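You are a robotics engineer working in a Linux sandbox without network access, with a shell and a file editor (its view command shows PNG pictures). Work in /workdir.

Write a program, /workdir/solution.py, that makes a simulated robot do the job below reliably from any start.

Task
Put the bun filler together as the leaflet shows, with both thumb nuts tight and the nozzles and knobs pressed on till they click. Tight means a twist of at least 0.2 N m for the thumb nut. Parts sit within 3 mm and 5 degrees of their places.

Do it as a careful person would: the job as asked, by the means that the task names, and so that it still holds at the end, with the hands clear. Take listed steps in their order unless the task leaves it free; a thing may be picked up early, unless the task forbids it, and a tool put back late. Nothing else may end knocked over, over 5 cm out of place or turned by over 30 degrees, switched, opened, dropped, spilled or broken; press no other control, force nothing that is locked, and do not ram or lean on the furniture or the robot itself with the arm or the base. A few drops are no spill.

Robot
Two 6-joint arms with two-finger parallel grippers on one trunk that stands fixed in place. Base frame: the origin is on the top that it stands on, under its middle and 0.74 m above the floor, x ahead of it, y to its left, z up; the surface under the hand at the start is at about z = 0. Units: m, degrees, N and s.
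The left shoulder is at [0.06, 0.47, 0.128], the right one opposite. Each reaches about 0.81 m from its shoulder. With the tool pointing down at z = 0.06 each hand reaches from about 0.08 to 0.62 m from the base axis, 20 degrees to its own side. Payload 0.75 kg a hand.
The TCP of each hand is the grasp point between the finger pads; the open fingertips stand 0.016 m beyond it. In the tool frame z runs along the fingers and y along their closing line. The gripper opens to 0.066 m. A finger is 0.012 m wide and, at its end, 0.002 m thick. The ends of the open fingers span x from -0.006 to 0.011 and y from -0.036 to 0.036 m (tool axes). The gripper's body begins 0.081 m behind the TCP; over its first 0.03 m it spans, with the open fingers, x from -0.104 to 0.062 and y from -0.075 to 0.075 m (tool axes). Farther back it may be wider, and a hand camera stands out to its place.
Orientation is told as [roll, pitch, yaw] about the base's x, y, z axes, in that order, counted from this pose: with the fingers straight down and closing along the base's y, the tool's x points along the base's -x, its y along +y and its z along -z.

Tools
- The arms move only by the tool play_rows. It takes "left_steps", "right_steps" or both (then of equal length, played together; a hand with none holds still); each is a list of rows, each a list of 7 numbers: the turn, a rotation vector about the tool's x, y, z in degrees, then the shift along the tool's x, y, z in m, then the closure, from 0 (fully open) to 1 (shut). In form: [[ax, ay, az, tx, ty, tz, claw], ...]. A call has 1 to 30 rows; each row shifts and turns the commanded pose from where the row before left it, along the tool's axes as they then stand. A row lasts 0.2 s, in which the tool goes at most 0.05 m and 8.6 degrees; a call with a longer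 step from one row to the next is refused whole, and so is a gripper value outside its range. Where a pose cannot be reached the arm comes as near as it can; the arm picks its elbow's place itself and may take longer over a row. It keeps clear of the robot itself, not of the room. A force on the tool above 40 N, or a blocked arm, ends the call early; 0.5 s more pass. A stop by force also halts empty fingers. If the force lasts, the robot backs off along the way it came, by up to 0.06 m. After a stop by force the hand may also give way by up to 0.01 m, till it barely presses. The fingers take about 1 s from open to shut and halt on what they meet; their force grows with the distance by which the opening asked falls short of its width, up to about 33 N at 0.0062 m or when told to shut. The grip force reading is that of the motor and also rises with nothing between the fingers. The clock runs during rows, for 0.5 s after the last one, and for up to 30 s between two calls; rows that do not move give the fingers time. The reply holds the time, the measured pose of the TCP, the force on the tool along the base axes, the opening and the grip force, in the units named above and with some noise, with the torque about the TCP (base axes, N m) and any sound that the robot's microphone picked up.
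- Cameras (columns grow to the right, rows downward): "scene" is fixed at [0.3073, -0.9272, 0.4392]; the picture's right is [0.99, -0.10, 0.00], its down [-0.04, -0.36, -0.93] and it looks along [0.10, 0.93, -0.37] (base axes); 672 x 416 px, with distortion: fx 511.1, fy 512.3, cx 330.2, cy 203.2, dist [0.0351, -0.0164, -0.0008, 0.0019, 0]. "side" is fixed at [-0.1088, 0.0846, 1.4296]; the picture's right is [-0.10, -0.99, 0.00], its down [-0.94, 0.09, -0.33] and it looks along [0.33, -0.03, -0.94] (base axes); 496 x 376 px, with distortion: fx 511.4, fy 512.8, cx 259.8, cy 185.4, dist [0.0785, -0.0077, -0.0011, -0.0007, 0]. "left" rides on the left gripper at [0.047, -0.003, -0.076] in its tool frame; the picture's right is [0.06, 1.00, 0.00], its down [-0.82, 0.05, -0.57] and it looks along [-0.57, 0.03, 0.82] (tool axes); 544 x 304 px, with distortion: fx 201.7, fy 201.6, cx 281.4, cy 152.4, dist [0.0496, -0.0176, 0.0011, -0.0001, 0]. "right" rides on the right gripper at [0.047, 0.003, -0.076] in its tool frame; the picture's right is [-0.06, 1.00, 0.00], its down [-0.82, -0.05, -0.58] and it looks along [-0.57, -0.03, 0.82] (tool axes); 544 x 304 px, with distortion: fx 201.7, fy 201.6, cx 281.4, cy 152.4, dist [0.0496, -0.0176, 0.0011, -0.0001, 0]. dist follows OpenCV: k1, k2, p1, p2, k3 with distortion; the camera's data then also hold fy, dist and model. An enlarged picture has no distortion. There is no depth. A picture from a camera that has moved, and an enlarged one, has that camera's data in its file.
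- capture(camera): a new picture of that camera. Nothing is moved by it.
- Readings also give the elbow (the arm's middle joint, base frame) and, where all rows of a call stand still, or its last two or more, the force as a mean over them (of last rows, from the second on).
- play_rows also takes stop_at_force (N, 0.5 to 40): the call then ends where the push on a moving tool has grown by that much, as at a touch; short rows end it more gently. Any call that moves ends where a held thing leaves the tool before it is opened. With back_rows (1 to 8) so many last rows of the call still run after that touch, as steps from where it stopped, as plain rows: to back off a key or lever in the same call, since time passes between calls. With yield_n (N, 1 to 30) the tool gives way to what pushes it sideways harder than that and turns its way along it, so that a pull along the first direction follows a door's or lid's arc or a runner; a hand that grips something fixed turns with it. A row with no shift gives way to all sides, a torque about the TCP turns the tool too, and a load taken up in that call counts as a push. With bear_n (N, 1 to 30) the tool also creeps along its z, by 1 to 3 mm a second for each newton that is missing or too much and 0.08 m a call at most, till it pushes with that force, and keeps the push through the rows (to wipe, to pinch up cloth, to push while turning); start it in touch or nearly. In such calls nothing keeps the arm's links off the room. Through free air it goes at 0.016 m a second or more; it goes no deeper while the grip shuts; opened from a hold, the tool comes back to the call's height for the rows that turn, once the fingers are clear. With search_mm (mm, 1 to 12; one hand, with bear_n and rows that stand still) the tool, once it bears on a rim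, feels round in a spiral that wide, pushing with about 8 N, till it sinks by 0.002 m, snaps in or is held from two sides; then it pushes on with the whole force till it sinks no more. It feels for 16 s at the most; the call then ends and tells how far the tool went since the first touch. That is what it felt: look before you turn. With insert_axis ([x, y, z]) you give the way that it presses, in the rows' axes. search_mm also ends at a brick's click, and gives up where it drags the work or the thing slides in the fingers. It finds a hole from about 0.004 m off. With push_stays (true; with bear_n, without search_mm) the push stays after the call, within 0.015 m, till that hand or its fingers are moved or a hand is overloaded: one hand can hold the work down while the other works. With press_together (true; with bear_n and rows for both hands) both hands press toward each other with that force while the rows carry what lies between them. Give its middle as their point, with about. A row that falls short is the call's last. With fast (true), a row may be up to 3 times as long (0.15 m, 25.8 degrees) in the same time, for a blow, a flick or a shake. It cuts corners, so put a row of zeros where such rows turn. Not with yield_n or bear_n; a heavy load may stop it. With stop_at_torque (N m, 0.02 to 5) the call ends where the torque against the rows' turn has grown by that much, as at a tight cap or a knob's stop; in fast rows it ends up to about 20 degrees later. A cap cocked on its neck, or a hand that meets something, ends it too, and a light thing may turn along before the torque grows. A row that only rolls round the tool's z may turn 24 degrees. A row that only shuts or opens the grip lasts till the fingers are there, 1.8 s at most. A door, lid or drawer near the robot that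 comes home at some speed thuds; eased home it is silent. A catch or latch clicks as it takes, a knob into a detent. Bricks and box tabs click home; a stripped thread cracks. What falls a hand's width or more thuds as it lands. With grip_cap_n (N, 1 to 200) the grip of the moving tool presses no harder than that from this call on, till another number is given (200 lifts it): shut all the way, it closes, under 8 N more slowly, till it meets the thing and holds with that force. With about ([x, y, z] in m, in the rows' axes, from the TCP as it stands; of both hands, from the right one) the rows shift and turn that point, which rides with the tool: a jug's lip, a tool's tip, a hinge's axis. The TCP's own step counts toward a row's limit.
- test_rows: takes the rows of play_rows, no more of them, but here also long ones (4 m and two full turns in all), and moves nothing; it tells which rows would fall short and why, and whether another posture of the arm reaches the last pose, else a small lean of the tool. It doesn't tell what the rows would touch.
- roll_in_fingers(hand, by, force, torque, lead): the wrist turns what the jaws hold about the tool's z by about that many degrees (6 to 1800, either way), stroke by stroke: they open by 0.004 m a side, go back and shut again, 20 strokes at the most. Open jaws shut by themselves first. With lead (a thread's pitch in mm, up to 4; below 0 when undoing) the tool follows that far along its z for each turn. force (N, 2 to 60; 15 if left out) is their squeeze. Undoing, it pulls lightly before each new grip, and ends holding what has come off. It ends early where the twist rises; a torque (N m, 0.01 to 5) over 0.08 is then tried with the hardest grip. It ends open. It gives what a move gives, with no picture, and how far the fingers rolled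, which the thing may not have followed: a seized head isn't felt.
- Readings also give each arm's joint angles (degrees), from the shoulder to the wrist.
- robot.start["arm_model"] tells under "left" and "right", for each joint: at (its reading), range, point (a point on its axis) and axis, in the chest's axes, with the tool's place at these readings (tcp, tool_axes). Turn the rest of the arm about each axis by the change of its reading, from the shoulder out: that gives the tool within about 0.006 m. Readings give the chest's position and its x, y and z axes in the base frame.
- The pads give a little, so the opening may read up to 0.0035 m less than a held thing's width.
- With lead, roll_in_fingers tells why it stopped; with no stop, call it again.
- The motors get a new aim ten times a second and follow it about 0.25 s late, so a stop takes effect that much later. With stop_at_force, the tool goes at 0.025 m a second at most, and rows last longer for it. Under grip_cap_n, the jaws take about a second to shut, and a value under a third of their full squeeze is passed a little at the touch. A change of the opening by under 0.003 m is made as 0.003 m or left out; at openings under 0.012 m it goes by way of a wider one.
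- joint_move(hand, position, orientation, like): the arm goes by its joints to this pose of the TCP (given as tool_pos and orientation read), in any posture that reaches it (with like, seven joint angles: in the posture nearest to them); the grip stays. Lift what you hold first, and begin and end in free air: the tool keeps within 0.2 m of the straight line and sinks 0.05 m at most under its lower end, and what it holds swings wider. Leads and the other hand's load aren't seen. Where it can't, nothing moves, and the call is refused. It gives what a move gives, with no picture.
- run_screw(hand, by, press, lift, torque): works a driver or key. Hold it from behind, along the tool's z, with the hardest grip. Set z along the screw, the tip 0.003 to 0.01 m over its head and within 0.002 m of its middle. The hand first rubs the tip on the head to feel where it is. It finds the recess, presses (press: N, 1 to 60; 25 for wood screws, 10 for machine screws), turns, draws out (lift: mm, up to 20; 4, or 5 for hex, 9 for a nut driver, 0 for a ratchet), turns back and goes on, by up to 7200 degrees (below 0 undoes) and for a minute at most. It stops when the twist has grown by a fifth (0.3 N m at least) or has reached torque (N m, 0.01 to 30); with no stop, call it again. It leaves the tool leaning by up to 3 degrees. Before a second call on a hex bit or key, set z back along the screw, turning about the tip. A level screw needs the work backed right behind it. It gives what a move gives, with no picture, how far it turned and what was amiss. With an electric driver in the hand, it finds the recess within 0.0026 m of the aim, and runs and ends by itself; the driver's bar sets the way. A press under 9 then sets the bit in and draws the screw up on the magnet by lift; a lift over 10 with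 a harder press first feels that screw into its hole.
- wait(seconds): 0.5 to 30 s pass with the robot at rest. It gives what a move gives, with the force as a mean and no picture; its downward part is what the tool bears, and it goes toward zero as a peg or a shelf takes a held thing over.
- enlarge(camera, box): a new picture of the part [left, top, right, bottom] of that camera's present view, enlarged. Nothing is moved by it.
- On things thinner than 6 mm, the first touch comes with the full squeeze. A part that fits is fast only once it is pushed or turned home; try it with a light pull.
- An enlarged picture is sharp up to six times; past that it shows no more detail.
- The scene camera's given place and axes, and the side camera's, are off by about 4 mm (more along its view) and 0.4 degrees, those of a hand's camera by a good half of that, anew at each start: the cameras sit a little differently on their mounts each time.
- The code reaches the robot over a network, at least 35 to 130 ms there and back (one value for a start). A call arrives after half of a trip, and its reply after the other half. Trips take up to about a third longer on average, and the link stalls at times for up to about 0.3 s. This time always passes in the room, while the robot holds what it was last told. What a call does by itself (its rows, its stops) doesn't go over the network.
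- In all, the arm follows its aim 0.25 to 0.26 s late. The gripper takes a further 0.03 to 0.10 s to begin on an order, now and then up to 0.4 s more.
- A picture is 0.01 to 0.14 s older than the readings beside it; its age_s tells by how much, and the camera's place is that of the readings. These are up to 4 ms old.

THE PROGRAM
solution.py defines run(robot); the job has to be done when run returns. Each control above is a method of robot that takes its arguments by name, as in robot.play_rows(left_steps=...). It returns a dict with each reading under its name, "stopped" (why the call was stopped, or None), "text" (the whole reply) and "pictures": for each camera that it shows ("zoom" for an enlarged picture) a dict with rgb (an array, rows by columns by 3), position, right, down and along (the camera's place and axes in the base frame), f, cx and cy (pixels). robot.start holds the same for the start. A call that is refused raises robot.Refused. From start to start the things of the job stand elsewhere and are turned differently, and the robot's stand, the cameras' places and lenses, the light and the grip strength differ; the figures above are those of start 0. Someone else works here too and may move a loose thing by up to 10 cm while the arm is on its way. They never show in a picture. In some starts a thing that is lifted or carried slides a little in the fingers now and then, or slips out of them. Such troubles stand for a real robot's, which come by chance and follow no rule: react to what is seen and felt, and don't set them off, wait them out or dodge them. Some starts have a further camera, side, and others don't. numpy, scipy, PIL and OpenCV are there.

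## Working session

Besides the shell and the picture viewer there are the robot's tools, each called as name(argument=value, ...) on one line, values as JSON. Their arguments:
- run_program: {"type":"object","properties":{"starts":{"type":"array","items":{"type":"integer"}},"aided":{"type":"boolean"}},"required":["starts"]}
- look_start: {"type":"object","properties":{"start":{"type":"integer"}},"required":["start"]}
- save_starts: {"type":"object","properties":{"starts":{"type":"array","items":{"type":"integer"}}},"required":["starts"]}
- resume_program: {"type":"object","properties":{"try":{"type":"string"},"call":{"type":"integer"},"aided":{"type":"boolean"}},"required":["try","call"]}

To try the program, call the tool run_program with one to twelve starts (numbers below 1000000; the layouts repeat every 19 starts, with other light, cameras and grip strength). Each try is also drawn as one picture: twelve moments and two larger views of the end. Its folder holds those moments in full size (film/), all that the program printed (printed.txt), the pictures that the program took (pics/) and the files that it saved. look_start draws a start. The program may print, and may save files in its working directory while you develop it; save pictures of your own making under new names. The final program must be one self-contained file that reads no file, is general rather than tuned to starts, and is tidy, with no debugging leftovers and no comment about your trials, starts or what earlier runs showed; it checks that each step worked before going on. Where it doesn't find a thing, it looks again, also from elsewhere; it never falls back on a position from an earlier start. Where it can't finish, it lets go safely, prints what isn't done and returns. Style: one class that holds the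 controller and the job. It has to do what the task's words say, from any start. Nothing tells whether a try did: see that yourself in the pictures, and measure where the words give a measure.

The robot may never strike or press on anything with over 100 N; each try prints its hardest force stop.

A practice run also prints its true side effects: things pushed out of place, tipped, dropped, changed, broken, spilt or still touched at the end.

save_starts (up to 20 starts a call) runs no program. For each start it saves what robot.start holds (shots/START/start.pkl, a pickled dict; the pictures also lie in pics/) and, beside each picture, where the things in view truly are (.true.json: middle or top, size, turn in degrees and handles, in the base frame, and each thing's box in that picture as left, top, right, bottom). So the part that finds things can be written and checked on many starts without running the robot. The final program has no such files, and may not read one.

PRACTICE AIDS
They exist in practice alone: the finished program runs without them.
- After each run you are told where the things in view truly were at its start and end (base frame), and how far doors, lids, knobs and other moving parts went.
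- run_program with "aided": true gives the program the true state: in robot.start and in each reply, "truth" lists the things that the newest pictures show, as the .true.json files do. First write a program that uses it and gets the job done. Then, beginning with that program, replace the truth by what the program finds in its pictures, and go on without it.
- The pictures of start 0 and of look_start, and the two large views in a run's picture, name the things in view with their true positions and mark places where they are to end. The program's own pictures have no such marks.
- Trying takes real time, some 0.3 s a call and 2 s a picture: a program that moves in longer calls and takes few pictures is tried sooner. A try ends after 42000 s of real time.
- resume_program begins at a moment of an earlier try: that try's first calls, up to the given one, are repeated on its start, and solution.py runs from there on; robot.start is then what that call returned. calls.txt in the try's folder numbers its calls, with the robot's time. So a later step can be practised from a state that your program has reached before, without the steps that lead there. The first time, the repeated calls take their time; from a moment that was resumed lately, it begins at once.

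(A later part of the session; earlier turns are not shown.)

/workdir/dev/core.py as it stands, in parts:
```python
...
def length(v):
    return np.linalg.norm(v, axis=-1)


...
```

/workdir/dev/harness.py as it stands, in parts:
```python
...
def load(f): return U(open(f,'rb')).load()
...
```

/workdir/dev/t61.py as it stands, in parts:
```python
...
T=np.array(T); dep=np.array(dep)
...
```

```bash
cd /workdir && export PYTHONPATH=dev:$PYTHONPATH && python - <<'E'
from t61 import *
p0=(T[:,:3,3]-S)/MM; az=np.arctan2(p0[:,1],p0[:,0]); rad=np.c_[np.cos(az),np.sin(az),0*az]
out=np.arcsin((T[:,:3,2]*rad).sum(1))/DEG   # + : fingers point outward
side=np.arcsin(np.cross(rad,T[:,:3,2])[:,2])/DEG
roll=(np.arctan2(-T[:,1,0],-T[:,0,0])/DEG-az/DEG+180)%360-180
R=length(p0[:,:2])+dep
for lo,hi in ((-50,-20),(-20,-5),(5,15),(15,50)):
    v=(out>lo)&(out<hi)&(p0[:,2]<45); print('out',lo,hi)
    for r in sorted(np.c_[np.abs(roll),out,side,p0[:,2],az/DEG,R][v].round().astype(int).tolist()): print(*r,end=' | ')
    print()
import json,glob
for n in range(19):
    f=glob.glob(f'shots/{n}/pics/*.true.json'); th={(t['name'],tuple(t['centre'])) for x in f for t in json.load(open(x))['things']}
    print(n,[(a,int(1000*d)) for a,c in th for d in [min(length(np.array(c[:2])-s[:2]) for s in SHOULDER.values())] if d<.21])
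E
```

```text
out -50 -20
7 -25 3 21 68 122 | 13 -23 5 26 31 130 | 16 -26 7 13 20 121 | 137 -25 23 45 76 134 | 138 -21 19 17 5 139 | 140 -32 26 30 62 136 | 142 -22 17 35 44 143 | 143 -24 18 28 62 139 | 147 -30 -18 34 82 128 | 148 -24 -15 32 72 128 | 
out -20 -5
2 -10 0 17 3 129 | 2 -10 0 21 65 131 | 4 -5 0 31 57 139 | 12 -14 3 13 -5 135 | 24 -13 6 25 51 145 | 28 -18 9 27 65 140 | 32 -9 -6 33 0 148 | 36 -9 -7 40 32 151 | 41 -16 14 29 54 149 | 44 -18 18 38 50 147 | 54 -13 -17 34 81 149 | 59 -7 -12 39 59 150 | 60 -5 -9 41 71 146 | 65 -12 26 23 53 156 | 69 -6 -17 17 80 169 | 70 -10 27 22 27 157 | 73 -8 -28 35 -6 149 | 78 -5 26 14 2 179 | 101 -7 39 24 71 170 | 106 -11 -41 23 64 158 | 108 -7 -21 42 62 150 | 109 -8 -24 19 91 171 | 114 -6 -13 19 1 154 | 115 -15 -33 44 56 141 | 116 -18 -38 15 13 148 | 116 -15 32 17 84 153 | 120 -20 -35 17 64 137 | 122 -12 19 25 16 146 | 124 -13 -20 25 7 150 | 135 -18 18 36 91 130 | 137 -13 -12 23 0 147 | 138 -5 5 22 74 153 | 141 -19 -16 44 -9 135 | 144 -8 -6 39 -9 143 | 145 -15 -10 35 77 139 | 145 -5 4 16 93 145 | 149 -17 10 28 16 132 | 158 -8 3 33 56 148 | 
out 5 15
14 7 2 19 48 180 | 18 10 3 23 30 182 | 18 12 4 35 5 162 | 26 14 -7 34 37 172 | 34 14 9 19 31 183 | 38 7 5 16 -1 171 | 39 6 5 40 31 171 | 39 10 8 25 35 177 | 40 10 9 42 25 174 | 48 10 11 18 72 184 | 55 5 -8 17 21 174 | 55 8 11 13 32 197 | 58 7 -12 24 67 159 | 58 12 -18 31 69 162 | 60 11 -20 16 9 199 | 61 5 -10 15 59 194 | 61 9 16 30 77 165 | 62 14 -27 40 45 174 | 66 11 25 29 37 195 | 68 14 35 34 85 192 | 70 10 31 12 61 204 | 73 9 32 37 22 164 | 78 8 42 27 98 185 | 111 5 14 40 93 159 | 116 10 22 44 86 159 | 122 7 10 39 28 173 | 123 6 -9 28 27 175 | 123 11 -17 13 75 190 | 147 11 -7 25 72 164 | 149 10 -6 40 76 159 | 152 12 6 24 78 175 | 153 10 5 44 38 164 | 160 13 -5 20 27 195 | 
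out 15 50
7 26 3 18 -7 208 | 15 15 4 30 50 186 | 22 26 10 23 0 204 | 35 34 -23 24 35 225 | 36 17 13 39 39 179 | 41 32 28 15 58 221 | 46 23 -23 39 19 186 | 50 26 31 33 -6 215 | 58 17 27 17 35 214 | 59 16 28 20 38 213 | 124 15 23 20 92 204 | 127 17 23 20 12 207 | 128 16 -21 27 -9 204 | 132 20 -22 41 98 194 | 146 22 -15 39 -6 227 | 147 21 14 13 56 237 | 149 17 10 26 13 228 | 150 22 13 14 97 235 | 153 16 -8 23 85 234 | 
0 [('pump barrel', 199)]
1 [('clamp plate', 193)]
2 [('clamp plate', 208), ('nozzle', 170)]
3 [('rod guide', 187)]
4 []
5 []
6 []
7 []
8 []
9 []
10 []
11 [('piston', 185)]
12 [('clamp plate', 199)]
13 [('piston', 204)]
14 [('rod guide', 182)]
15 []
16 [('outlet valve', 203)]
17 [('piston', 200)]
18 [('rod guide', 192), ('piston', 189)]
```

```bash
cd /workdir; ls; wc -l src/* dev/core.py; cat solution.py | head -30
```

```text
__pycache__
dev
lg
mont.py
pics
runs
shots
sm
solution.py
src
start0
tx
v
   344 src/a_geometry.py
   115 src/b_parts.py
     2 src/build.sh
   245 src/c_vision.py
   265 src/d_motion.py
   159 src/e_looking.py
   101 src/f_searching.py
   139 src/g_planning.py
   433 src/h_handling.py
  1801 dev/core.py
  3604 total
import sys; sys.path.insert(0,'/workdir/dev')
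from core import *
import pickle,time
def run(robot):
    s=BunFillerAssembler.__new__(BunFillerAssembler); s.robot=robot; s.reply=robot.start; s.arms={}
    for h in HANDS: s.arms[h]=Record(command=s.likely_command(h),claw=.5,offset=np.zeros(6),direction=np.zeros(6),droop=np.zeros(6),drift=np.zeros(2),held=None)
    h='right'; s.play(h,[shift(.01,.01,.08)@s.arms[h].command]); s.play(h,[shift(.28,-.28,.25)@spin(Z,41*DEG)@DOWN],3); print(s.reply['text'])
    hub=s.arms[h].command; rng=np.random.default_rng(1); out=[]; t=time.time()
    def rows(T,Ts):
        r=[]
        for U in Ts:
            x=untwist(inverse(T)@U); r.append([*(x[3:]/DEG),*x[:3],.5]); T=U
        return np.array(r).tolist()
    while len(out)<900 and time.time()-t<900:
        mast=len(out)%3==2
        z=rng.uniform(.012,.07) if rng.random()<.6 else rng.uniform(.07,.3)
        if mast: c=np.zeros(3); az=rng.uniform(-85,0)*DEG; R=np.arange(.29,.04,-.009)[:28]
        else: c=SHOULDER[h]*(1,1,0); az=rng.uniform(-10,100)*DEG; R=np.arange(.3,.05,-.009)[:28]
        roll=rng.uniform(-160,160)*DEG; lean=rng.uniform(-30,45)*DEG*(rng.random()<.7)
        p=c+np.c_[R*np.cos(az),R*np.sin(az),z+0*R]; w=np.arctan2(*(p[0]-SHOULDER[h])[1::-1])
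        Ts=pose(place=p)@spin(Z,w+roll)@spin(Y,-lean)@DOWN
        q=joints_for(h,Ts); ok=joint_room(q)>-3*DEG
        if not ok[:10].all(): continue
        n=len(ok) if ok.all() else ok.argmin(); Ts=Ts[:n]
        mid=pose(place=hub[:3,3])@spin(Z,41*DEG+roll)@DOWN
        try: tx=robot.test_rows(right_steps=rows(hub,[mid,*Ts]))['text']
        except robot.Refused as e: tx='REF '+str(e)
        out.append((mast,Ts,tx))
    pickle.dump(out,open('body.pkl','wb')); print(len(out),time.time()-t)
```

```bash
cd /workdir; cat src/a_geometry.py src/b_parts.py
```

```text
"""Puts the bun filler together with two arms and their hand cameras.

Every part is a geometric model whose outline is fitted to the edges in a picture.  The filler's
base is the calibration target for the arms, and each part is lined up with its seat by measuring
both of them in the same picture.  Lengths are in metres unless a table says millimetres.
"""
import re
from types import SimpleNamespace as Record

import cv2
import numpy as np
from scipy.ndimage import distance_transform_edt
from scipy.sparse.csgraph import dijkstra
from scipy.spatial import ConvexHull
from scipy.spatial.transform import Rotation

MM = 0.001
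DEG = np.pi / 180
X, Y, Z = range(3)
HANDS = ("left", "right")


# ---------------------------------------------------------------- poses (4 x 4, may be stacked)

def pose(axes=np.eye(3), place=(0, 0, 0)):
    axes, place = np.asarray(axes, float), np.asarray(place, float)
    T = np.zeros(np.broadcast_shapes(axes.shape[:-2], place.shape[:-1]) + (4, 4))
    T[..., :3, :3], T[..., :3, 3], T[..., 3, 3] = axes, place, 1
    return T


def shift(x, y, z):
    return pose(place=np.stack(np.broadcast_arrays(x, y, z), -1))


def spin(axis, angle):
    i, j = (axis + 1) % 3, (axis + 2) % 3
    T = np.tile(np.eye(4), np.shape(angle) + (1, 1))
    T[..., i, i] = T[..., j, j] = np.cos(angle)
    T[..., j, i], T[..., i, j] = np.sin(angle), -np.sin(angle)
    return T


def inverse(T):
    axes = np.swapaxes(T[..., :3, :3], -1, -2)
    return pose(axes, -(axes @ T[..., :3, 3:])[..., 0])


def moved(T, points):
    return points @ np.swapaxes(T[..., :3, :3], -1, -2) + T[..., None, :3, 3]


def twist(x):
    """The pose of a shift and a rotation vector."""
    x = np.asarray(x, float)
    return pose(Rotation.from_rotvec(x[..., 3:]).as_matrix(), x[..., :3])


def untwist(T):
    return np.concatenate([T[..., :3, 3], Rotation.from_matrix(T[..., :3, :3]).as_rotvec()], -1)


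def adjoint(T):
    """Carries a small twist from the frame T into the frame that T is given in."""
    axes = T[:3, :3]
    return np.block([[axes, np.cross(T[:3, 3], axes.T).T], [np.zeros((3, 3)), axes]])


def doubt(millimetres, degrees, frame=np.eye(4)):
    """Covariance of a pose that is uncertain by so much along and about the axes of frame."""
    root = adjoint(frame) * np.r_[np.ones(3) * millimetres * MM, np.ones(3) * degrees * DEG]
    return root @ root.T


def length(v):
    return np.linalg.norm(v, axis=-1)


def unit(v):
    return v / np.maximum(length(v), 1e-12)[..., None]


def heading(T):
    return np.arctan2(T[Y, X], T[X, X])


def lift(height):
    return shift(0, 0, height)


def on_table(T):
    return shift(*T[:2, 3], 0) @ spin(Z, heading(T))


def grid(low, high, step):
    """Points on the table between two corners."""
    x, y = np.meshgrid(*(np.arange(a, b, step) for a, b in zip(low, high)))
    return np.c_[x.ravel(), y.ravel(), 0 * x.ravel()]


# ---------------------------------------------------------------- the arms

SHOULDER = {"left": np.array([0.06, 0.47, 0.128]), "right": np.array([0.06, -0.47, 0.128])}
UPPER_ARM, FOREARM, HAND_LENGTH, ELBOW_BEND = 0.30585, 0.3, 0.1997, 11.227 * DEG
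JOINT_LOW = np.array([-150, -95, 22, -110, 12, -168]) * DEG
JOINT_HIGH = np.array([150, 66, 168, 110, 121, 168]) * DEG
JOINT_STIFFNESS = np.array([130, 265, 227, 50, 45, 15])
DOWN = spin(Y, np.pi)


def arm_frames(hand, q):
    """The elbow, the wrist and the tool at these joint angles."""
    q = np.moveaxis(np.asarray(q), -1, 0)
    elbow = (pose(place=SHOULDER[hand]) @ spin(Z, q[0]) @ spin(Y, q[1] + ELBOW_BEND)
             @ shift(0, 0, UPPER_ARM) @ spin(Y, q[2] - ELBOW_BEND))
    wrist = elbow @ shift(0, 0, FOREARM) @ spin(Z, q[3]) @ spin(Y, q[4])
    return elbow, wrist, wrist @ spin(Z, q[5]) @ shift(0, 0, HAND_LENGTH)


def tool_at(hand, q):
    return arm_frames(hand, q)[2]


def joints_for(hand, T):
    """Joint angles for a tool pose; out of reach, those of the stretched arm."""
    w = T[..., :3, 3] - T[..., :3, Z] * HAND_LENGTH - SHOULDER[hand]
    waist = np.arctan2(w[..., Y], w[..., X])
    cosine = ((w * w).sum(-1) - UPPER_ARM ** 2 - FOREARM ** 2) / (2 * UPPER_ARM * FOREARM)
    bend = np.arccos(np.clip(cosine, -1, 1))
    lean = (np.arctan2(length(w[..., :2]), w[..., Z])
            - np.arctan2(FOREARM * np.sin(bend), UPPER_ARM + FOREARM * np.cos(bend)))
    M = spin(Y, -lean - bend) @ spin(Z, -waist) @ T
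    return np.stack([waist, lean - ELBOW_BEND, bend + ELBOW_BEND,
                     np.arctan2(M[..., Y, Z], M[..., X, Z]), np.arccos(np.clip(M[..., Z, Z], -1, 1)),
                     np.arctan2(M[..., Z, Y], -M[..., Z, X])], -1)


def joint_room(q):
    """How far the tightest joint is from the end of its usable range."""
    return np.minimum(q - JOINT_LOW, JOINT_HIGH - q).min(-1)


def joint_travel(change):
    """About how far, in metres, a change of the joint angles moves the arm."""
    return (np.abs(change) * (0.6, 0.6, 0.4, 0.2, 0.2, 0.1)).max(-1)


def stretch(q):
    """A cost for a nearly straight elbow, with which the tool is hard to place."""
    return (np.maximum(62 - q[..., 2] / DEG, 0) / 18) ** 2


def joint_lag(hand, q, direction):
    """How far gravity and friction leave each joint from its command after it moved that way."""
    wrist = arm_frames(hand, q)[1]
    reach = length(wrist[..., :2, 3] - SHOULDER[hand][:2])[..., None]
    sag = np.array([0, 0, 0.15, 0, 0, 0]) + reach * np.array([0, 2.1, 0, 0, 0, 0])
    friction = np.array([0.09, 0.3, 0.36, 0.15, 0.22, 0.13]) + reach * np.array([0, 1.65, 0, 0, 0, 0])
    return (sag - friction * direction) * DEG


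def joint_give(hand, q, point):
    """How far each joint's command has to run ahead for the tool's point to push down with 1 N."""
    heights = tool_at(hand, q + 1e-4 * np.eye(7, 6))[:, Z] @ np.r_[point, 1]
    return (heights[6] - heights[:6]) / 1e-4 / JOINT_STIFFNESS


# ---------------------------------------------------------------- shapes
#
# A shape has edges(eye) -> points, tangents, normals and weights of the edges that show from the
# eye; hides(eye, points); distance(points); and skin, points spread over its surface.

def solid(skin, **methods):
    box = np.stack(np.meshgrid(*np.c_[skin.min(0), skin.max(0)]), -1).reshape(-1, 3)
    return Record(skin=skin, box=box, **methods)


def lathe(profile, at=(0, 0, 0), step=1.5):
    """A body of revolution; profile is (radius, height) in mm, up its outside and back down."""
    at, rz, step = np.array(at) * MM, np.array(profile, float) * MM, step * MM
    run = np.diff(rz, axis=0)
    size = length(run)
    normal = np.c_[run[:, 1], -run[:, 0]] / size[:, None]
    closed = np.allclose(rz[0], rz[-1])
    radius, low, high = rz[:, 0].max(), rz[:, 1].min(), rz[:, 1].max()

    def circle(r, z, count):
        angle = (np.arange(count) + 0.37) * 2 * np.pi / count
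        return np.c_[r * np.cos(angle), r * np.sin(angle), np.full(count, z)]

    rims = []
    for i, (r, z) in enumerate(rz[:-1] if closed else rz):
        a, b = (i - 1) % len(run) if closed else max(i - 1, 0), min(i, len(run) - 1)
        if r > 0:
            count = int(np.clip(2 * np.pi * r / step, 16, 90))
            sharp = min(size[a], size[b]) > 1.6 * MM and (a == b or normal[a] @ normal[b] < 0.9)
            convex = a != b and normal[a, 0] * normal[b, 1] > normal[a, 1] * normal[b, 0]
            rims.append((circle(r, z, count), np.cross((0, 0, 1), circle(1, 0, count)),
                         circle(*normal[a], count), circle(*normal[b], count),
                         np.full(count, 0.6 * sharp), np.full(count, 1.0 * convex)))
    rim, tangent, before, after, crease, ridge = map(np.concatenate, zip(*rims))
    walls = np.flatnonzero((normal[:, 0] > 0.2) & (size > 2 * MM))
    side = np.concatenate([np.linspace(0, 1, n, endpoint=False) + 0.5 / n + i
                           for i in walls for n in [int(np.clip(size[i] / step, 2, 30))]])
    side_normal = normal[side.astype(int)]
    side = rz[side.astype(int)] + run[side.astype(int)] * (side % 1)[:, None]
    drums = np.array([(rz[i:i + 2, 0].max(), rz[i:i + 2, 1].mean(), run[i, 1] / 2)
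                      for i in np.flatnonzero(run[:, 1] > 1.1 * MM)])

    def edges(eye):
        eye = eye - at
        one, other = ((eye - rim) * before).sum(1) > 0, ((eye - rim) * after).sum(1) > 0
        found = [(rim, tangent, unit(before + after), np.where(one & other, crease, ridge * (one | other)))]
        (r, z), (nr, nz) = side.T, side_normal.T
        cosine = (r - nz * (eye[Z] - z) / nr) / (length(eye[:2]) + 1e-9)
        for sign in (1, -1):
            angle = np.arctan2(eye[Y], eye[X]) + sign * np.arccos(np.clip(cosine, -1, 1))
            c, s = np.cos(angle), np.sin(angle)
            found.append((np.c_[r * c, r * s, z], np.c_[-nz * c, -nz * s, nr],
                          np.c_[nr * c, nr * s, nz], 1.0 * (np.abs(cosine) < 1)))
        points, *rest = map(np.concatenate, zip(*found))
        return points + at, *rest

    def hides(eye, points):
        rays, eye = points - eye, eye - at
        middle = np.array([0, 0, (low + high) / 2]) - eye
        nearest = rays * np.clip(rays @ middle / (rays * rays).sum(1), 0, 1)[:, None]
        hidden = length(nearest - middle) < np.hypot(radius, (high - low) / 2) + MM
        rays = rays[hidden]
        (r0, z0), dr, dz = rz[:-1].T, run[:, 0], np.where(run[:, 1] == 0, 1e-6, run[:, 1])
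        m0, m1 = r0 * dz + dr * (eye[Z] - z0), dr * rays[:, 2:]
        a = dz ** 2 * (rays[:, :2] ** 2).sum(1)[:, None] - m1 * m1 + 1e-30
        b = dz ** 2 * (rays[:, :2] @ eye[:2])[:, None] - m0 * m1
        square = b * b - a * (dz ** 2 * (eye[:2] @ eye[:2]) - m0 * m0)
        t = (np.sqrt(np.maximum(square, 0)) * np.array([-1, 1])[:, None, None] - b) / a
        u = (eye[Z] + t * rays[:, 2:] - z0) / dz
        hidden[hidden] = ((square >= 0) & (t > 0) & (t < 1) & (u >= 0) & (u <= 1)).any((0, 2))
        return hidden

    def distance(points):
        out = length(points[..., :2] - at[:2])[..., None] - drums[:, 0]
        up = np.abs(points[..., 2:] - at[Z] - drums[:, 1]) - drums[:, 2]
        outside = np.hypot(np.maximum(out, 0), np.maximum(up, 0))
        return (outside + np.minimum(np.maximum(out, up), 0)).min(-1)

    pitch = 3 * step
    skin = [circle(r, z, max(int(2 * np.pi * r / pitch), 6)) for i in range(len(run))
            for n in [int(size[i] / pitch) + 1] for r, z in rz[i] + run[i] * (np.arange(n)[:, None] + 0.5) / n]
    return solid(np.vstack(skin) + at, edges=edges, hides=hides, distance=distance)


def slab(size, at=(0, 0, 0), holes=(), step=2.5, rounding=0):
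    """A box standing on at, with upright holes (x, radius) along its middle; all in mm."""
    half, holes, rounding = np.array(size) * MM / 2, np.array(holes).reshape(-1, 2) * MM, rounding * MM
    middle, axes = np.array(at) * MM + (0, 0, half[Z]), np.eye(3)
    lines = []
    for i, j, k in ((X, Y, Z), (Y, Z, X), (Z, X, Y)):
        count = int(np.clip(size[i] / step, 2, 90))
        along = axes[i] * half[i] * (2 * np.arange(count)[:, None] + 1 - count) / count
        for a in (axes[j], -axes[j]):
            for b in (axes[k], -axes[k]):
                lines.append(np.broadcast_arrays(along + (a + b) * half, axes[i], a, b))
    for x, r in holes:
        angle = np.linspace(0, 2 * np.pi, int(np.clip(4 * r / MM, 16, 60)), endpoint=False)
        out = np.c_[np.cos(angle), np.sin(angle), 0 * angle]
        for b in (axes[Z], -axes[Z]):
            lines.append(np.broadcast_arrays(r * out + b * half + (x, 0, 0), np.cross(b, out), -out, b))
    rim, tangent, before, after = map(np.concatenate, zip(*lines))
    rim = rim + middle

    def edges(eye):
        one, other = ((eye - rim) * before).sum(1), ((eye - rim) * after).sum(1)
        both = (one > 0) & (other > 0)
        grazing = np.abs(other)[:, None] * before + np.abs(one)[:, None] * after
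        normal = unit(np.where(both[:, None], before + after, grazing))
        weight = np.where(both, 0.12 if rounding else 0.4, (one > 0) | (other > 0))
        return rim + rounding * (normal - before - after), tangent, normal, weight

    def hides(eye, points):
        rays, eye, core = points - eye + 1e-12, eye - middle, half - rounding / 3
        a, b = (-core - eye) / rays, (core - eye) / rays
        enter, leave = np.minimum(a, b).max(1), np.minimum(np.maximum(a, b).min(1), 1)
        hidden = (enter < leave) & (leave > 0)
        for x, r in holes:
            hidden &= np.any([length(eye[:2] + t[:, None] * rays[:, :2] - (x, 0)) > r for t in (enter, leave)], 0)
        return hidden

    def distance(points):
        out = np.abs(points - middle) - half
        return length(np.maximum(out, 0)) + np.minimum(out.max(-1), 0)

    grid = [np.linspace(-h, h, int(h / step / MM / 1.5) + 2) for h in half]
    skin = np.stack(np.meshgrid(*grid), -1).reshape(-1, 3)
    keep = np.isclose(np.abs(skin), half).any(1)
    for x, r in holes:
        keep &= length(skin[:, :2] - (x, 0)) > r
    return solid(skin[keep] + middle, edges=edges, hides=hides, distance=distance)


def hull(corners, margin=1.0):
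    """A convex body (mm) that only hides things and takes up room."""
    corners = np.array(corners, float) * MM
    body = ConvexHull(corners)
    planes = np.unique(body.equations.round(6), axis=0)
    normal, offset = planes[:, :3], planes[:, 3]

    def hides(eye, points):
        slope, gap = (points - eye) @ normal.T + 1e-12, margin * MM - offset - normal @ eye
        enter = np.where(slope < 0, gap / slope, 0).max(1)
        return enter < np.where(slope > 0, gap / slope, 1).min(1).clip(max=1)

    def distance(points):
        return (points @ normal.T + offset).max(-1)

    weights = np.array([(i, j, 12 - i - j) for i in range(13) for j in range(13 - i)]) / 12
    cloud = np.vstack([corners[body.vertices], (weights @ corners[body.simplices]).reshape(-1, 3)])
    skin = []
    while len(cloud):
        skin.append(cloud[0])
        cloud = cloud[length(cloud - cloud[0]) > 3 * MM + 0.14 * length(cloud[0])]
    return solid(np.array(skin), hides=hides, distance=distance)


def placed(shape, T):
    """A shape as one of several that are fitted to a picture together."""
    back, axes = inverse(T), T[:3, :3].T

    def edges(eye):
        points, tangents, normals, weights = shape.edges(moved(back, eye[None])[0])
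        return moved(T, points), tangents @ axes, normals @ axes, weights

    def hides(eye, points):
        return shape.hides(moved(back, eye[None])[0], moved(back, points))

    return Record(edges=edges, hides=hides)


def wires(*lines):
    """Straight edges (mm) that always show."""
    ends = np.array(lines) * MM
    run = ends[:, 1] - ends[:, 0]
    points = (ends[:, 0] + run * np.linspace(0.1, 0.9, 14)[:, None, None]).reshape(-1, 3)
    found = points, np.tile(unit(run), (14, 1)), 0 * points, np.ones(len(points))
    return Record(edges=lambda eye: found, hides=lambda eye, points: np.zeros(len(points), bool))


# ---------------------------------------------------------------- the gripper (tool frame, mm)

FULL_OPENING = 0.066
GRIP = shift(3.3 * MM, 0, 12 * MM)
FINGER = hull([(8.4, y, 15.9) for y in (0, 1.5)] + [(-1.4, y, 15.6) for y in (0, 1.5)]
              + [(29, 6, -46), (29, 23, -48), (24, 7, -59), (24, 26, -59), (-28, 6, -50), (-28, 24, -50)]
              + [(x, y, -72) for x in (-26, 20) for y in (8, 26)])
OPEN_FINGERTIPS = [wires(*[[(x, side * (33 + y), z) for x, y, z in line] for side in (1, -1) for line in (
    ((8.4, 0, 15.9), (-1.4, 0, 15.6)), ((-1.4, 0, 15.6), (-8.97, 1.9, -8)), ((8.4, 2.18, 15.9), (13.89, 10, -8)))])]
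GRIPPER_BODY = np.vstack([hull([(x, side * y, z) for x, y, z in half for side in (1, -1)]).skin for half in (
    [(way * x, y, z) for x, y, z in ((18, 75, -75), (20, 75, -100), (32, 35, -100)) for way in (1, -1)],
    [(x, 10, z) for x in (32, 63) for z in (-68, -95)],
    [(x, 23, z) for x, z in ((-32, -101), (-93, -89), (-106, -112), (-62, -135), (-32, -130))],
    [(x, 32, z) for x in (-32, 32) for z in (-100, -215)])])
STANDS = ([lathe([(115, 0), (115, 25), (75, 25), (75, 190), (0, 190)], (60, y, 0), 9) for y in (470, -470)]
          + [lathe([(48, 0), (48, 160), (60, 160), (60, 240), (75, 240), (75, 330), (0, 330)], step=9)])


def finger_poses(opening):
    return [shift(0, side * opening / 2, 0) @ np.diag([1, side, 1, 1]) for side in (1, -1)]


def hand_points(opening):
    return np.vstack([moved(T, FINGER.skin) for T in finger_poses(opening)] + [GRIPPER_BODY])


# ---------------------------------------------------------------- the filler (mm)

DECK = 36
INLETS = [(34, 17.5), (88, 17.5)]
OUTLETS = [(34, -38.5), (88, -38.5)]
STUDS = [(-24, 17.5), (146, 17.5)]
HOPPER = (-111.4, 5.4)
BASE = ([slab((328, 123.1, 32), (0.2, 0, 4), step=4, rounding=1.5)]
        + [lathe([(13.2, 0), (13.2, 7.2), (11.25, 7.2), (11.25, 0)], (*at, DECK)) for at in INLETS + OUTLETS]
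        + [lathe([(11.45, 0), (11.45, 7.2), (3.6, 7.2), (3.6, 31), (2.9, 32), (0, 32)], (*at, DECK)) for at in STUDS]
        + [lathe([(20, 0), (20, 8), (49.7, 40), (49.7, 115.2), (47.4, 115.2), (47.4, 42), (0, 8)],
                 (*HOPPER, DECK), step=3)])
BASE_FEATURES = np.array([(x, y, DECK) for x in (-40, 165) for y in (-62, 62)]) * MM

TABLE = (0.03, -0.56), (0.72, 0.58)
BASE_PLACES, LEAFLET_PLACES = ((0.26, -0.22), (0.54, 0.26)), ((0.42, -0.3), (0.7, 0.3))
ELBOW_ROOM, CLUTTER_HEIGHT = 0.12, 0.11
SKEWS = np.array([0, 1, -1, 2, -2])
LEAFLET_LEAN = spin(Y, -60 * DEG)
LEAFLET_BOARD = [slab((300, 420, 3), (150, 0, -3), step=6)]
LEAFLET_ROOM = [hull([(x, y, z) for x, z in ((0, 0), (150, 262), (188, 0)) for y in (-212, 212)], 4)]


def kind(name, colour, shape, grip, width, rests=(0, 90, 180), turned=True, scope=1, top=None):
    """A kind of part.

    It is gripped grip mm above its foot, where it is width mm wide.  It can rest on a table with its
    axis leaning by so many degrees, the likeliest first.  A scope over 1 asks for a less enlarged picture.  A part
    that may sit tight has a top: the opening and the height at which fingertips can press on it.  Where room is
    short it is taken askew: a round part aslant, which the pads put right, a long one off its middle.
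    """
    slants = lift(grip * MM) @ spin(X, SKEWS * 8 * DEG) @ lift(-grip * MM)
    leans = spin(Y, np.array(rests) * DEG)
    middle = shape.box.mean(0)
    stances = pose(place=-moved(leans, middle[None])[:, 0] * (1, 1, 0)) @ leans
    return Record(name=name, colour=colour, shapes=[shape], skin=shape.skin, grip=grip * MM, width=width * MM,
                  turned=turned, height=2 * middle[Z], frame=middle + (shape.box - middle) * scope,
                  top=top and np.array(top) * MM, skews=slants if turned else shift(SKEWS * 17 * MM, 0, 0),
                  stances=lift(-moved(stances, shape.skin)[..., Z].min(1)) @ stances,
                  holds=lift(grip * MM) @ spin(Y, -np.arange(-175, 181, 5) * DEG) @ DOWN @ inverse(GRIP))


VALVE = lathe([(0, 0), (9.4, 0), (9.9, 0.5), (9.9, 8), (5.9, 8), (5.9, 21), (4.9, 22), (0, 22)], step=1)
KINDS = {k.name: k for k in (
    kind("inlet valve", "red", VALVE, 16, 11.8, (0, 107, 180), top=(0, 22)),
    kind("outlet valve", "blue", VALVE, 16, 11.8, (0, 107, 180), top=(0, 22)),
    kind("barrel", "grey", lathe([(14.4, 0), (23, 0), (23, 7), (18.5, 7), (18.5, 69), (17.5, 70), (14.4, 70),
                                  (14.4, 0)]), 52, 37, (0, 94.2, 180)),
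    kind("clamp plate", "green", slab((200, 56, 9), holes=[(-85, 5), (-27, 19.5), (27, 19.5), (85, 5)]),
         6.5, 56, (0,), turned=False),
    kind("thumb nut", "yellow", lathe([(4.25, 0), (10, 0), (10, 8.3), (13.6, 8.3), (13.6, 20.7), (12.5, 22),
                                       (4.25, 22), (4.25, 0)], step=1), 16, 27.6, scope=3),
    kind("piston", "grey", lathe([(0, 0), (13.9, 0), (13.9, 12.5), (7, 12.5), (7, 63.5), (4, 63.5), (4, 87),
                                  (3, 88), (0, 88)]), 55, 14, (0, 97.6), top=(0, 88)),
    kind("rod guide", "yellow", lathe([(7.5, 0), (13.7, 0), (13.7, 6), (18.4, 6), (18.4, 16), (7.5, 16),
                                       (7.5, 0)]), 12, 36.8, top=(23, 16)),
    kind("push bar", "black", slab((100, 26, 14), holes=[(-27, 5), (27, 5)]), 8, 26, (0,), turned=False),
    kind("knob", "red", lathe([(0, 11), (4, 11), (4, 0), (10.4, 0), (10.4, 14.7), (7, 18), (0, 18)], step=1),
         9.5, 20.8, top=(0, 18)),
    kind("nozzle", "grey", lathe([(0, 24), (14.3, 24), (14.3, 0), (17.9, 0), (17.9, 27), (5.9, 35), (3.4, 35),
                                  (2.9, 68), (0, 68)]), 46, 6.5, (90, 0, 110.3), top=(14, 34)),
    kind("lid", "grey", lathe([(0, 0), (47, 0), (47, 7.5), (52, 7.5), (52, 11), (10.5, 11), (11.9, 33.6),
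                               (10, 36), (0, 36)], step=2.5), 23, 22.6, (0,), top=(0, 36)),
)}


def steps(name, places, height, gate, over=0, finish="set", mate=None):
    """Steps of the leaflet, in mm above the table: the part's foot ends at height, has a narrow
    fit to find at gate and has to be brought in above over.  The mate is the part that it meets."""
    return [Record(kind=KINDS[name], seat=shift(x * MM, y * MM, height * MM), finish=finish, mate=mate,
                   gate=(gate - height) * MM, over=(max(over, gate) - height) * MM) for x, y in places]


MIDDLE = [tuple(np.mean(INLETS, 0))]
STEPS = (steps("inlet valve", INLETS, DECK, 44) + steps("outlet valve", OUTLETS, DECK, 44)
         + steps("barrel", INLETS, DECK, 44, 58)
         + steps("clamp plate", MIDDLE, 43, 106, mate="barrel")
         + steps("thumb nut", STUDS, 52, 68, finish="screw")
         + steps("piston", INLETS, 64, 106, mate="barrel")
         + steps("rod guide", INLETS, 100, 127.5, 152, mate="piston")
         + steps("push bar", MIDDLE, 127.5, 152, mate="piston")
         + steps("knob", INLETS, 142.5, 152, finish="click", mate="piston")
         + steps("nozzle", OUTLETS, DECK, 44, 58, finish="click")
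         + steps("lid", [HOPPER], 143.5, 151))
THREAD_PITCH, THREAD_LENGTH, LAST_TURNS, TIGHT = 1.25 * MM, 8 * MM, 2.8 * MM, 0.25
NUT_OPENING = KINDS["thumb nut"].width + 7 * MM
CATCH_HEIGHT, ATTEMPTS = 3 * MM, 10
```

```bash
cd /workdir; cat src/d_motion.py
```

```text
# ---------------------------------------------------------------- the controller and the job

class BunFillerAssembler:

    def __init__(self, robot):
        self.robot = robot
        self.reply = robot.start
        self.arms = {}
        for hand in HANDS:
            self.arms[hand] = Record(command=self.likely_command(hand), claw=0.0,
                                     mount=inverse(self.read_pose(hand)) @ camera_pose(robot.start["pictures"][hand]),
                                     offset=np.zeros(6), direction=np.zeros(6), droop=np.zeros(6),
                                     drift=np.zeros(2), held=None, hold=None, move=None)
        self.base = self.leaflet = self.area = self.last_seen = self.hand = None
        self.things, self.mishaps = [], []
        self.oriented, self.clicked, self.seat_empty = False, False, True
        self.random = np.random.default_rng(0)

    # ------------------------------------------------------------ readings

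    def read_pose(self, hand):
        axes = Rotation.from_euler("xyz", self.reply[hand + "_orientation"], degrees=True).as_matrix()
        return pose(axes, self.reply[hand + "_tool_pos"]) @ DOWN

    def likely_command(self, hand):
        """The commanded pose that leaves the hanging arm where it is."""
        q = joints_for(hand, self.read_pose(hand))
        return tool_at(hand, q - 0.7 * joint_lag(hand, q, 0))

    def joints(self, hand):
        return joints_for(hand, self.read_pose(hand)) + self.arms[hand].offset

    def tool(self, hand):
        return tool_at(hand, self.joints(hand))

    def opening(self, hand):
        return self.reply[hand + "_gripper_width"]

    def wrist_torque(self, hand):
        return self.tool(hand)[:3, Z] @ self.reply[hand + "_torque"]

    def held_pose(self, hand):
        return self.tool(hand) @ self.arms[hand].hold

    def tip(self, hand):
        """The point of the tool that leads: the foot of what it holds, else the grip."""
        arm = self.arms[hand]
        return (arm.hold if arm.held else GRIP)[:3, 3]

    def miss(self, hand, target):
        """How far the tip is from where that tool pose has it."""
        return (self.tool(hand) - target)[:3] @ np.r_[self.tip(hand), 1]

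    # ------------------------------------------------------------ moving

    def play(self, hand, commands, rest=1):
        """Sends the tool through these commanded poses.  True if it went all the way."""
        arm, rows = self.arms[hand], []
        for target in commands:
            step = untwist(inverse(arm.command) @ target)
            most = (23 if length(step[:5]) < 1e-6 else 8.4) * DEG
            for pieces in range(int(max(length(step[:3]) / 0.048, length(step[3:]) / most)) + 1, 0, -1):
                step = untwist(inverse(arm.command) @ target) / pieces
                turn, way = (step[3:] / DEG).round(2), step[:3].round(4)
                rows.append([*turn, *way, arm.claw])
                arm.command = arm.command @ twist(np.r_[way, turn * DEG])
        rows = np.array(rows + [[0] * 6 + [arm.claw]] * rest, float).tolist()
        for first in range(0, len(rows), 30):
            self.reply = self.robot.play_rows(**{hand + "_steps": rows[first:first + 30]})
            for sound in re.findall("snap|click|pop", str(self.reply.get("heard"))):
                self.clicked = sound != "pop"
            if self.reply["stopped"] or "out of reach" in self.reply["text"]:
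                arm.command = self.read_pose(hand) if self.reply["stopped"] else self.likely_command(hand)
                arm.direction, arm.drift = np.zeros(6), np.zeros(2)
                if arm.held:
                    self.check_hold(hand)
                return False
        return True

    def follow(self, hand, postures, push=0, rest=1):
        """Goes through true joint angles, leading each joint by what friction holds back.

        With a push (N), the joints are also led by what they give when the tool bears down so hard,
        and the tool is led outward, as it would else slide toward the shoulder when the part yields.
        """
        arm, before, commands = self.arms[hand], self.joints(hand), []
        for q, force in zip(postures, np.broadcast_to(push, len(postures))):
            arm.direction = np.clip(arm.direction + (q - before) / (0.1 * DEG), -1, 1)
            give = joint_give(hand, q, self.tip(hand))
            if force:
                arm.direction = np.where(np.abs(give) > 0.03 * DEG, np.sign(give), arm.direction)
            command = q - arm.offset - arm.droop - joint_lag(hand, q, arm.direction) + force * give
            command = tool_at(hand, np.clip(command, JOINT_LOW - 3 * DEG, JOINT_HIGH + 3 * DEG))
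            outward = 0.2 * MM * force * unit((command[:3, 3] - SHOULDER[hand])[:2])
            commands.append(shift(*outward - arm.drift, 0) @ command)
            before = q
        return self.play(hand, commands, rest)

    def drive(self, hand, path, speed=1.0, free=True):
        """Follows a path of joint angles smoothly; in free air it learns from where it ends."""
        arm = self.arms[hand]
        path = np.vstack([self.joints(hand), path])
        tools = tool_at(hand, path)
        steps = untwist(inverse(tools[:-1]) @ tools[1:])
        cost = np.maximum(length(steps[:, :3]) / 0.04, length(steps[:, 3:]) / (7.5 * DEG)) / speed
        clock = np.r_[0, np.cumsum(cost + 1e-9)]
        count = int(clock[-1] + 1.2 * min(np.sqrt(clock[-1]), 2) + 0.8) or 1
        pace = np.minimum(np.minimum(np.arange(count) + 1, (count - np.arange(count)) * 0.6), 2)
        times = np.cumsum(pace) / pace.sum() * clock[-1]
        arm.drift = arm.drift * np.exp(-length(steps[:, :3]).sum() / 0.3)
        arrived = self.follow(hand, np.transpose([np.interp(times, clock, joint) for joint in path.T]))
        if free and self.reply["stopped"]:
            raise RuntimeError(f"the {hand} arm has met something on its way")
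        if free and arrived:
            self.learn(hand, tools[-1])
        return arrived

    def learn(self, hand, target):
        """Corrects the arm's aim by how it has missed that pose."""
        arm, miss = self.arms[hand], self.miss(hand, target).clip(-6 * MM, 6 * MM)
        lever = max(length((target[:3, 3] - SHOULDER[hand])[:2]), 0.35)
        turn = untwist(self.tool(hand) @ inverse(target))[3:].clip(-2 * DEG, 2 * DEG) * (0.15, 0.15, 0.4)
        arm.drift = np.clip(arm.drift + 0.6 * miss[:2], -10 * MM, 10 * MM)
        arm.droop[1] = np.clip(arm.droop[1] - 0.6 * miss[Z] / lever, -1.2 * DEG, 1.2 * DEG)
        arm.command = pose(Rotation.from_rotvec(turn).as_matrix() @ arm.command[:3, :3], arm.command[:3, 3])

    @staticmethod
    def line(hand, start, end):
        """Joint angles along the straight way between two tool poses."""
        step = untwist(inverse(start) @ end)
        count = int(max(length(step[:3]) / 0.008, length(step[3:]) / (4 * DEG))) + 1
        return joints_for(hand, start @ twist(np.outer(np.arange(1, count + 1) / count, step)))

    def glide(self, hand, target, speed=0.4, free=True):
        self.drive(hand, self.line(hand, self.tool(hand), target), speed, free)

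    def settle(self, hand, target, within, tries=5):
        """Glides to a pose and trims it until the tip is within so many mm, across and up."""
        for attempt in range(tries):
            self.glide(hand, target)
            miss = self.miss(hand, target) / MM
            if length(miss[:2]) < within[0] and abs(miss[Z]) < within[1]:
                return True
            if attempt and length(miss) > 10:
                raise RuntimeError(f"the {hand} hand does not get to its place")
        return False

    def roll(self, hand, angle):
        """Turns the last joint alone, so that the others, held by friction, keep their place."""
        if not self.play(hand, [self.arms[hand].command @ spin(Z, angle)], 0):
            raise RuntimeError(f"the {hand} hand cannot turn freely")

    def set_opening(self, hand, opening, rest=1):
        self.arms[hand].claw = float(np.clip(1 - opening / FULL_OPENING, 0, 1))
        return self.play(hand, [], rest)

    # ------------------------------------------------------------ keeping clear

    def pose_of(self, thing):
        return self.base @ thing.pose if thing.state == "seated" else thing.pose

    def bodies(self, without=()):
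        """Everything known to stand on the table, as (shapes, pose)."""
        found = [(thing.kind.shapes, self.pose_of(thing)) for thing in self.things
                 if thing.state != "held" and not any(thing is other for other in without)]
        found += [(STANDS, np.eye(4))]
        found += [(BASE, self.base)] if self.base is not None else []
        return found + ([(LEAFLET_ROOM, self.leaflet)] if self.leaflet is not None else [])

    def gaps(self, cloud, without=(), far=0.04):
        """How far each point is from all that stands on the table, up to far."""
        gap = np.full(cloud.shape[:-1], far)
        flat = cloud.reshape(-1, 3)
        low, high = flat.min(0, initial=np.inf) - far, flat.max(0, initial=-np.inf) + far
        for shapes, T in self.bodies(without):
            for shape in shapes:
                corners = moved(T, shape.box)
                if (corners.min(0) < high).all() and (corners.max(0) > low).all():
                    near = ((cloud > corners.min(0) - far) & (cloud < corners.max(0) + far)).all(-1)
                    gap[near] = np.minimum(gap[near], shape.distance(moved(inverse(T), cloud[near])))
        return gap

    def outside(self, points):
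        """How far points lie outside the area where the job's things were found; other things may stand there."""
        if self.area is None:
            return np.zeros(points.shape[:-1])
        return (points[..., :2] @ self.area.equations[:, :2].T + self.area.equations[:, 2]).max(-1)

    def clearance(self, hand, q, points, without=()):
        """For each posture, the least gap between the room and the forearm or the tool's points."""
        elbow, wrist, tool = arm_frames(hand, q)
        share = np.linspace(0, 0.6, 5)[:, None]
        forearm = wrist[:, None, :3, 3] * (1 - share) + elbow[:, None, :3, 3] * share
        cloud = moved(tool, points)
        return np.min([self.gaps(cloud, without).min(1), cloud[:, points[:, Z] < -0.04, Z].min(1),
                       np.maximum(ELBOW_ROOM - self.outside(cloud), cloud[..., Z] - CLUTTER_HEIGHT).min(1),
                       self.gaps(forearm, without, 0.08).min(1) - 0.04], 0)

    def misgiving(self, hand, q):
        """For each posture, a cost for being like one in which the present task has gone wrong."""
        return sum((5 * np.exp(-(joint_travel(q - other) / 0.07) ** 2) for side, other in self.mishaps if side == hand),
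                   np.zeros(q.shape[:-1]))

    def carried_points(self, hand):
        arm = self.arms[hand]
        points = hand_points(self.opening(hand))
        return np.vstack([points, moved(arm.hold, arm.held.kind.skin[::3])]) if arm.held else points

    def raised(self, hand, T, height):
        """Postures that take the tool straight up to height, drawn in where the arm is too short."""
        up = shift(0, 0, np.linspace(0, max(height - T[Z, 3], 0), 8)[1:]) @ T
        wrist = up[:, :3, 3] - up[:, :3, Z] * HAND_LENGTH - SHOULDER[hand]
        reach = max(length(T[:3, 3] - T[:3, Z] * HAND_LENGTH - SHOULDER[hand]), 0.58)
        excess = length(wrist[:, :2]) - np.sqrt(np.maximum(reach ** 2 - wrist[:, Z] ** 2, 0))
        up[:, :2, 3] -= unit(wrist[:, :2]) * np.maximum(excess, 0)[:, None]
        return np.clip(joints_for(hand, up), JOINT_LOW - 4 * DEG, JOINT_HIGH + 4 * DEG)

    def above(self, hand, T, height):
        return tool_at(hand, self.raised(hand, T, T[Z, 3] + height)[-1])

    def travel(self, hand, goal):
        """Takes the tool to a pose, with the other arm out of the way."""
        self.hand, other = hand, HANDS[hand == "left"]
        if length(self.tool(other)[:2, 3] - self.home(other)[:2, 3]) > 0.05:
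            self.move_clear(other, self.home(other))
        self.move_clear(hand, goal)

    def move_clear(self, hand, goal):
        for _ in range(3):
            if self.drive(hand, self.clear_way(hand, goal), 0.8 if self.arms[hand].held else 1.0):
                return
        raise RuntimeError(f"the {hand} arm falls short of its goal")

    def clear_way(self, hand, goal):
        """Postures along the shortest of several ways to a pose that is clear."""
        start, points = self.tool(hand), self.carried_points(hand)
        first, last = self.joints(hand), joints_for(hand, goal)
        ways = [[first, last]]
        for via in ([], [joints_for(hand, self.home(hand))]):
            for height in (0.14, 0.2, 0.26, 0.32)[2 * len(via):]:
                ways.append([first, *self.raised(hand, start, height), *via,
                             *self.raised(hand, goal, height)[::-1], last])
        best = None
        for way in map(np.array, ways):
            run = np.r_[0, np.cumsum(joint_travel(np.diff(way, axis=0)) + 1e-9)]
            at = np.linspace(0, run[-1], int(run[-1] / 0.012) + 2)
            path = np.transpose([np.interp(at, run, joint) for joint in way.T])
            gap = self.clearance(hand, path, points)
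            low = moved(tool_at(hand, path), points)[..., Z].min(1)
            short = 0
            for have, want in ((gap, 0.025), (low, 0.04)):
                need = np.minimum(0.6 * have[0] + 0.12 * at, 0.6 * have[-1] + 0.12 * at[::-1]).clip(max=want)
                short = max(short, (need - have)[1:].max())
            if best is None or short < best[0] - MM:
                best = short, path
            if short <= 0:
                break
        return best[1][1:]

    @staticmethod
    def home(hand):
        side = np.sign(SHOULDER[hand][Y])
        return shift(0.29, 0.38 * side, 0.27) @ spin(Z, -20 * DEG * side) @ DOWN
```

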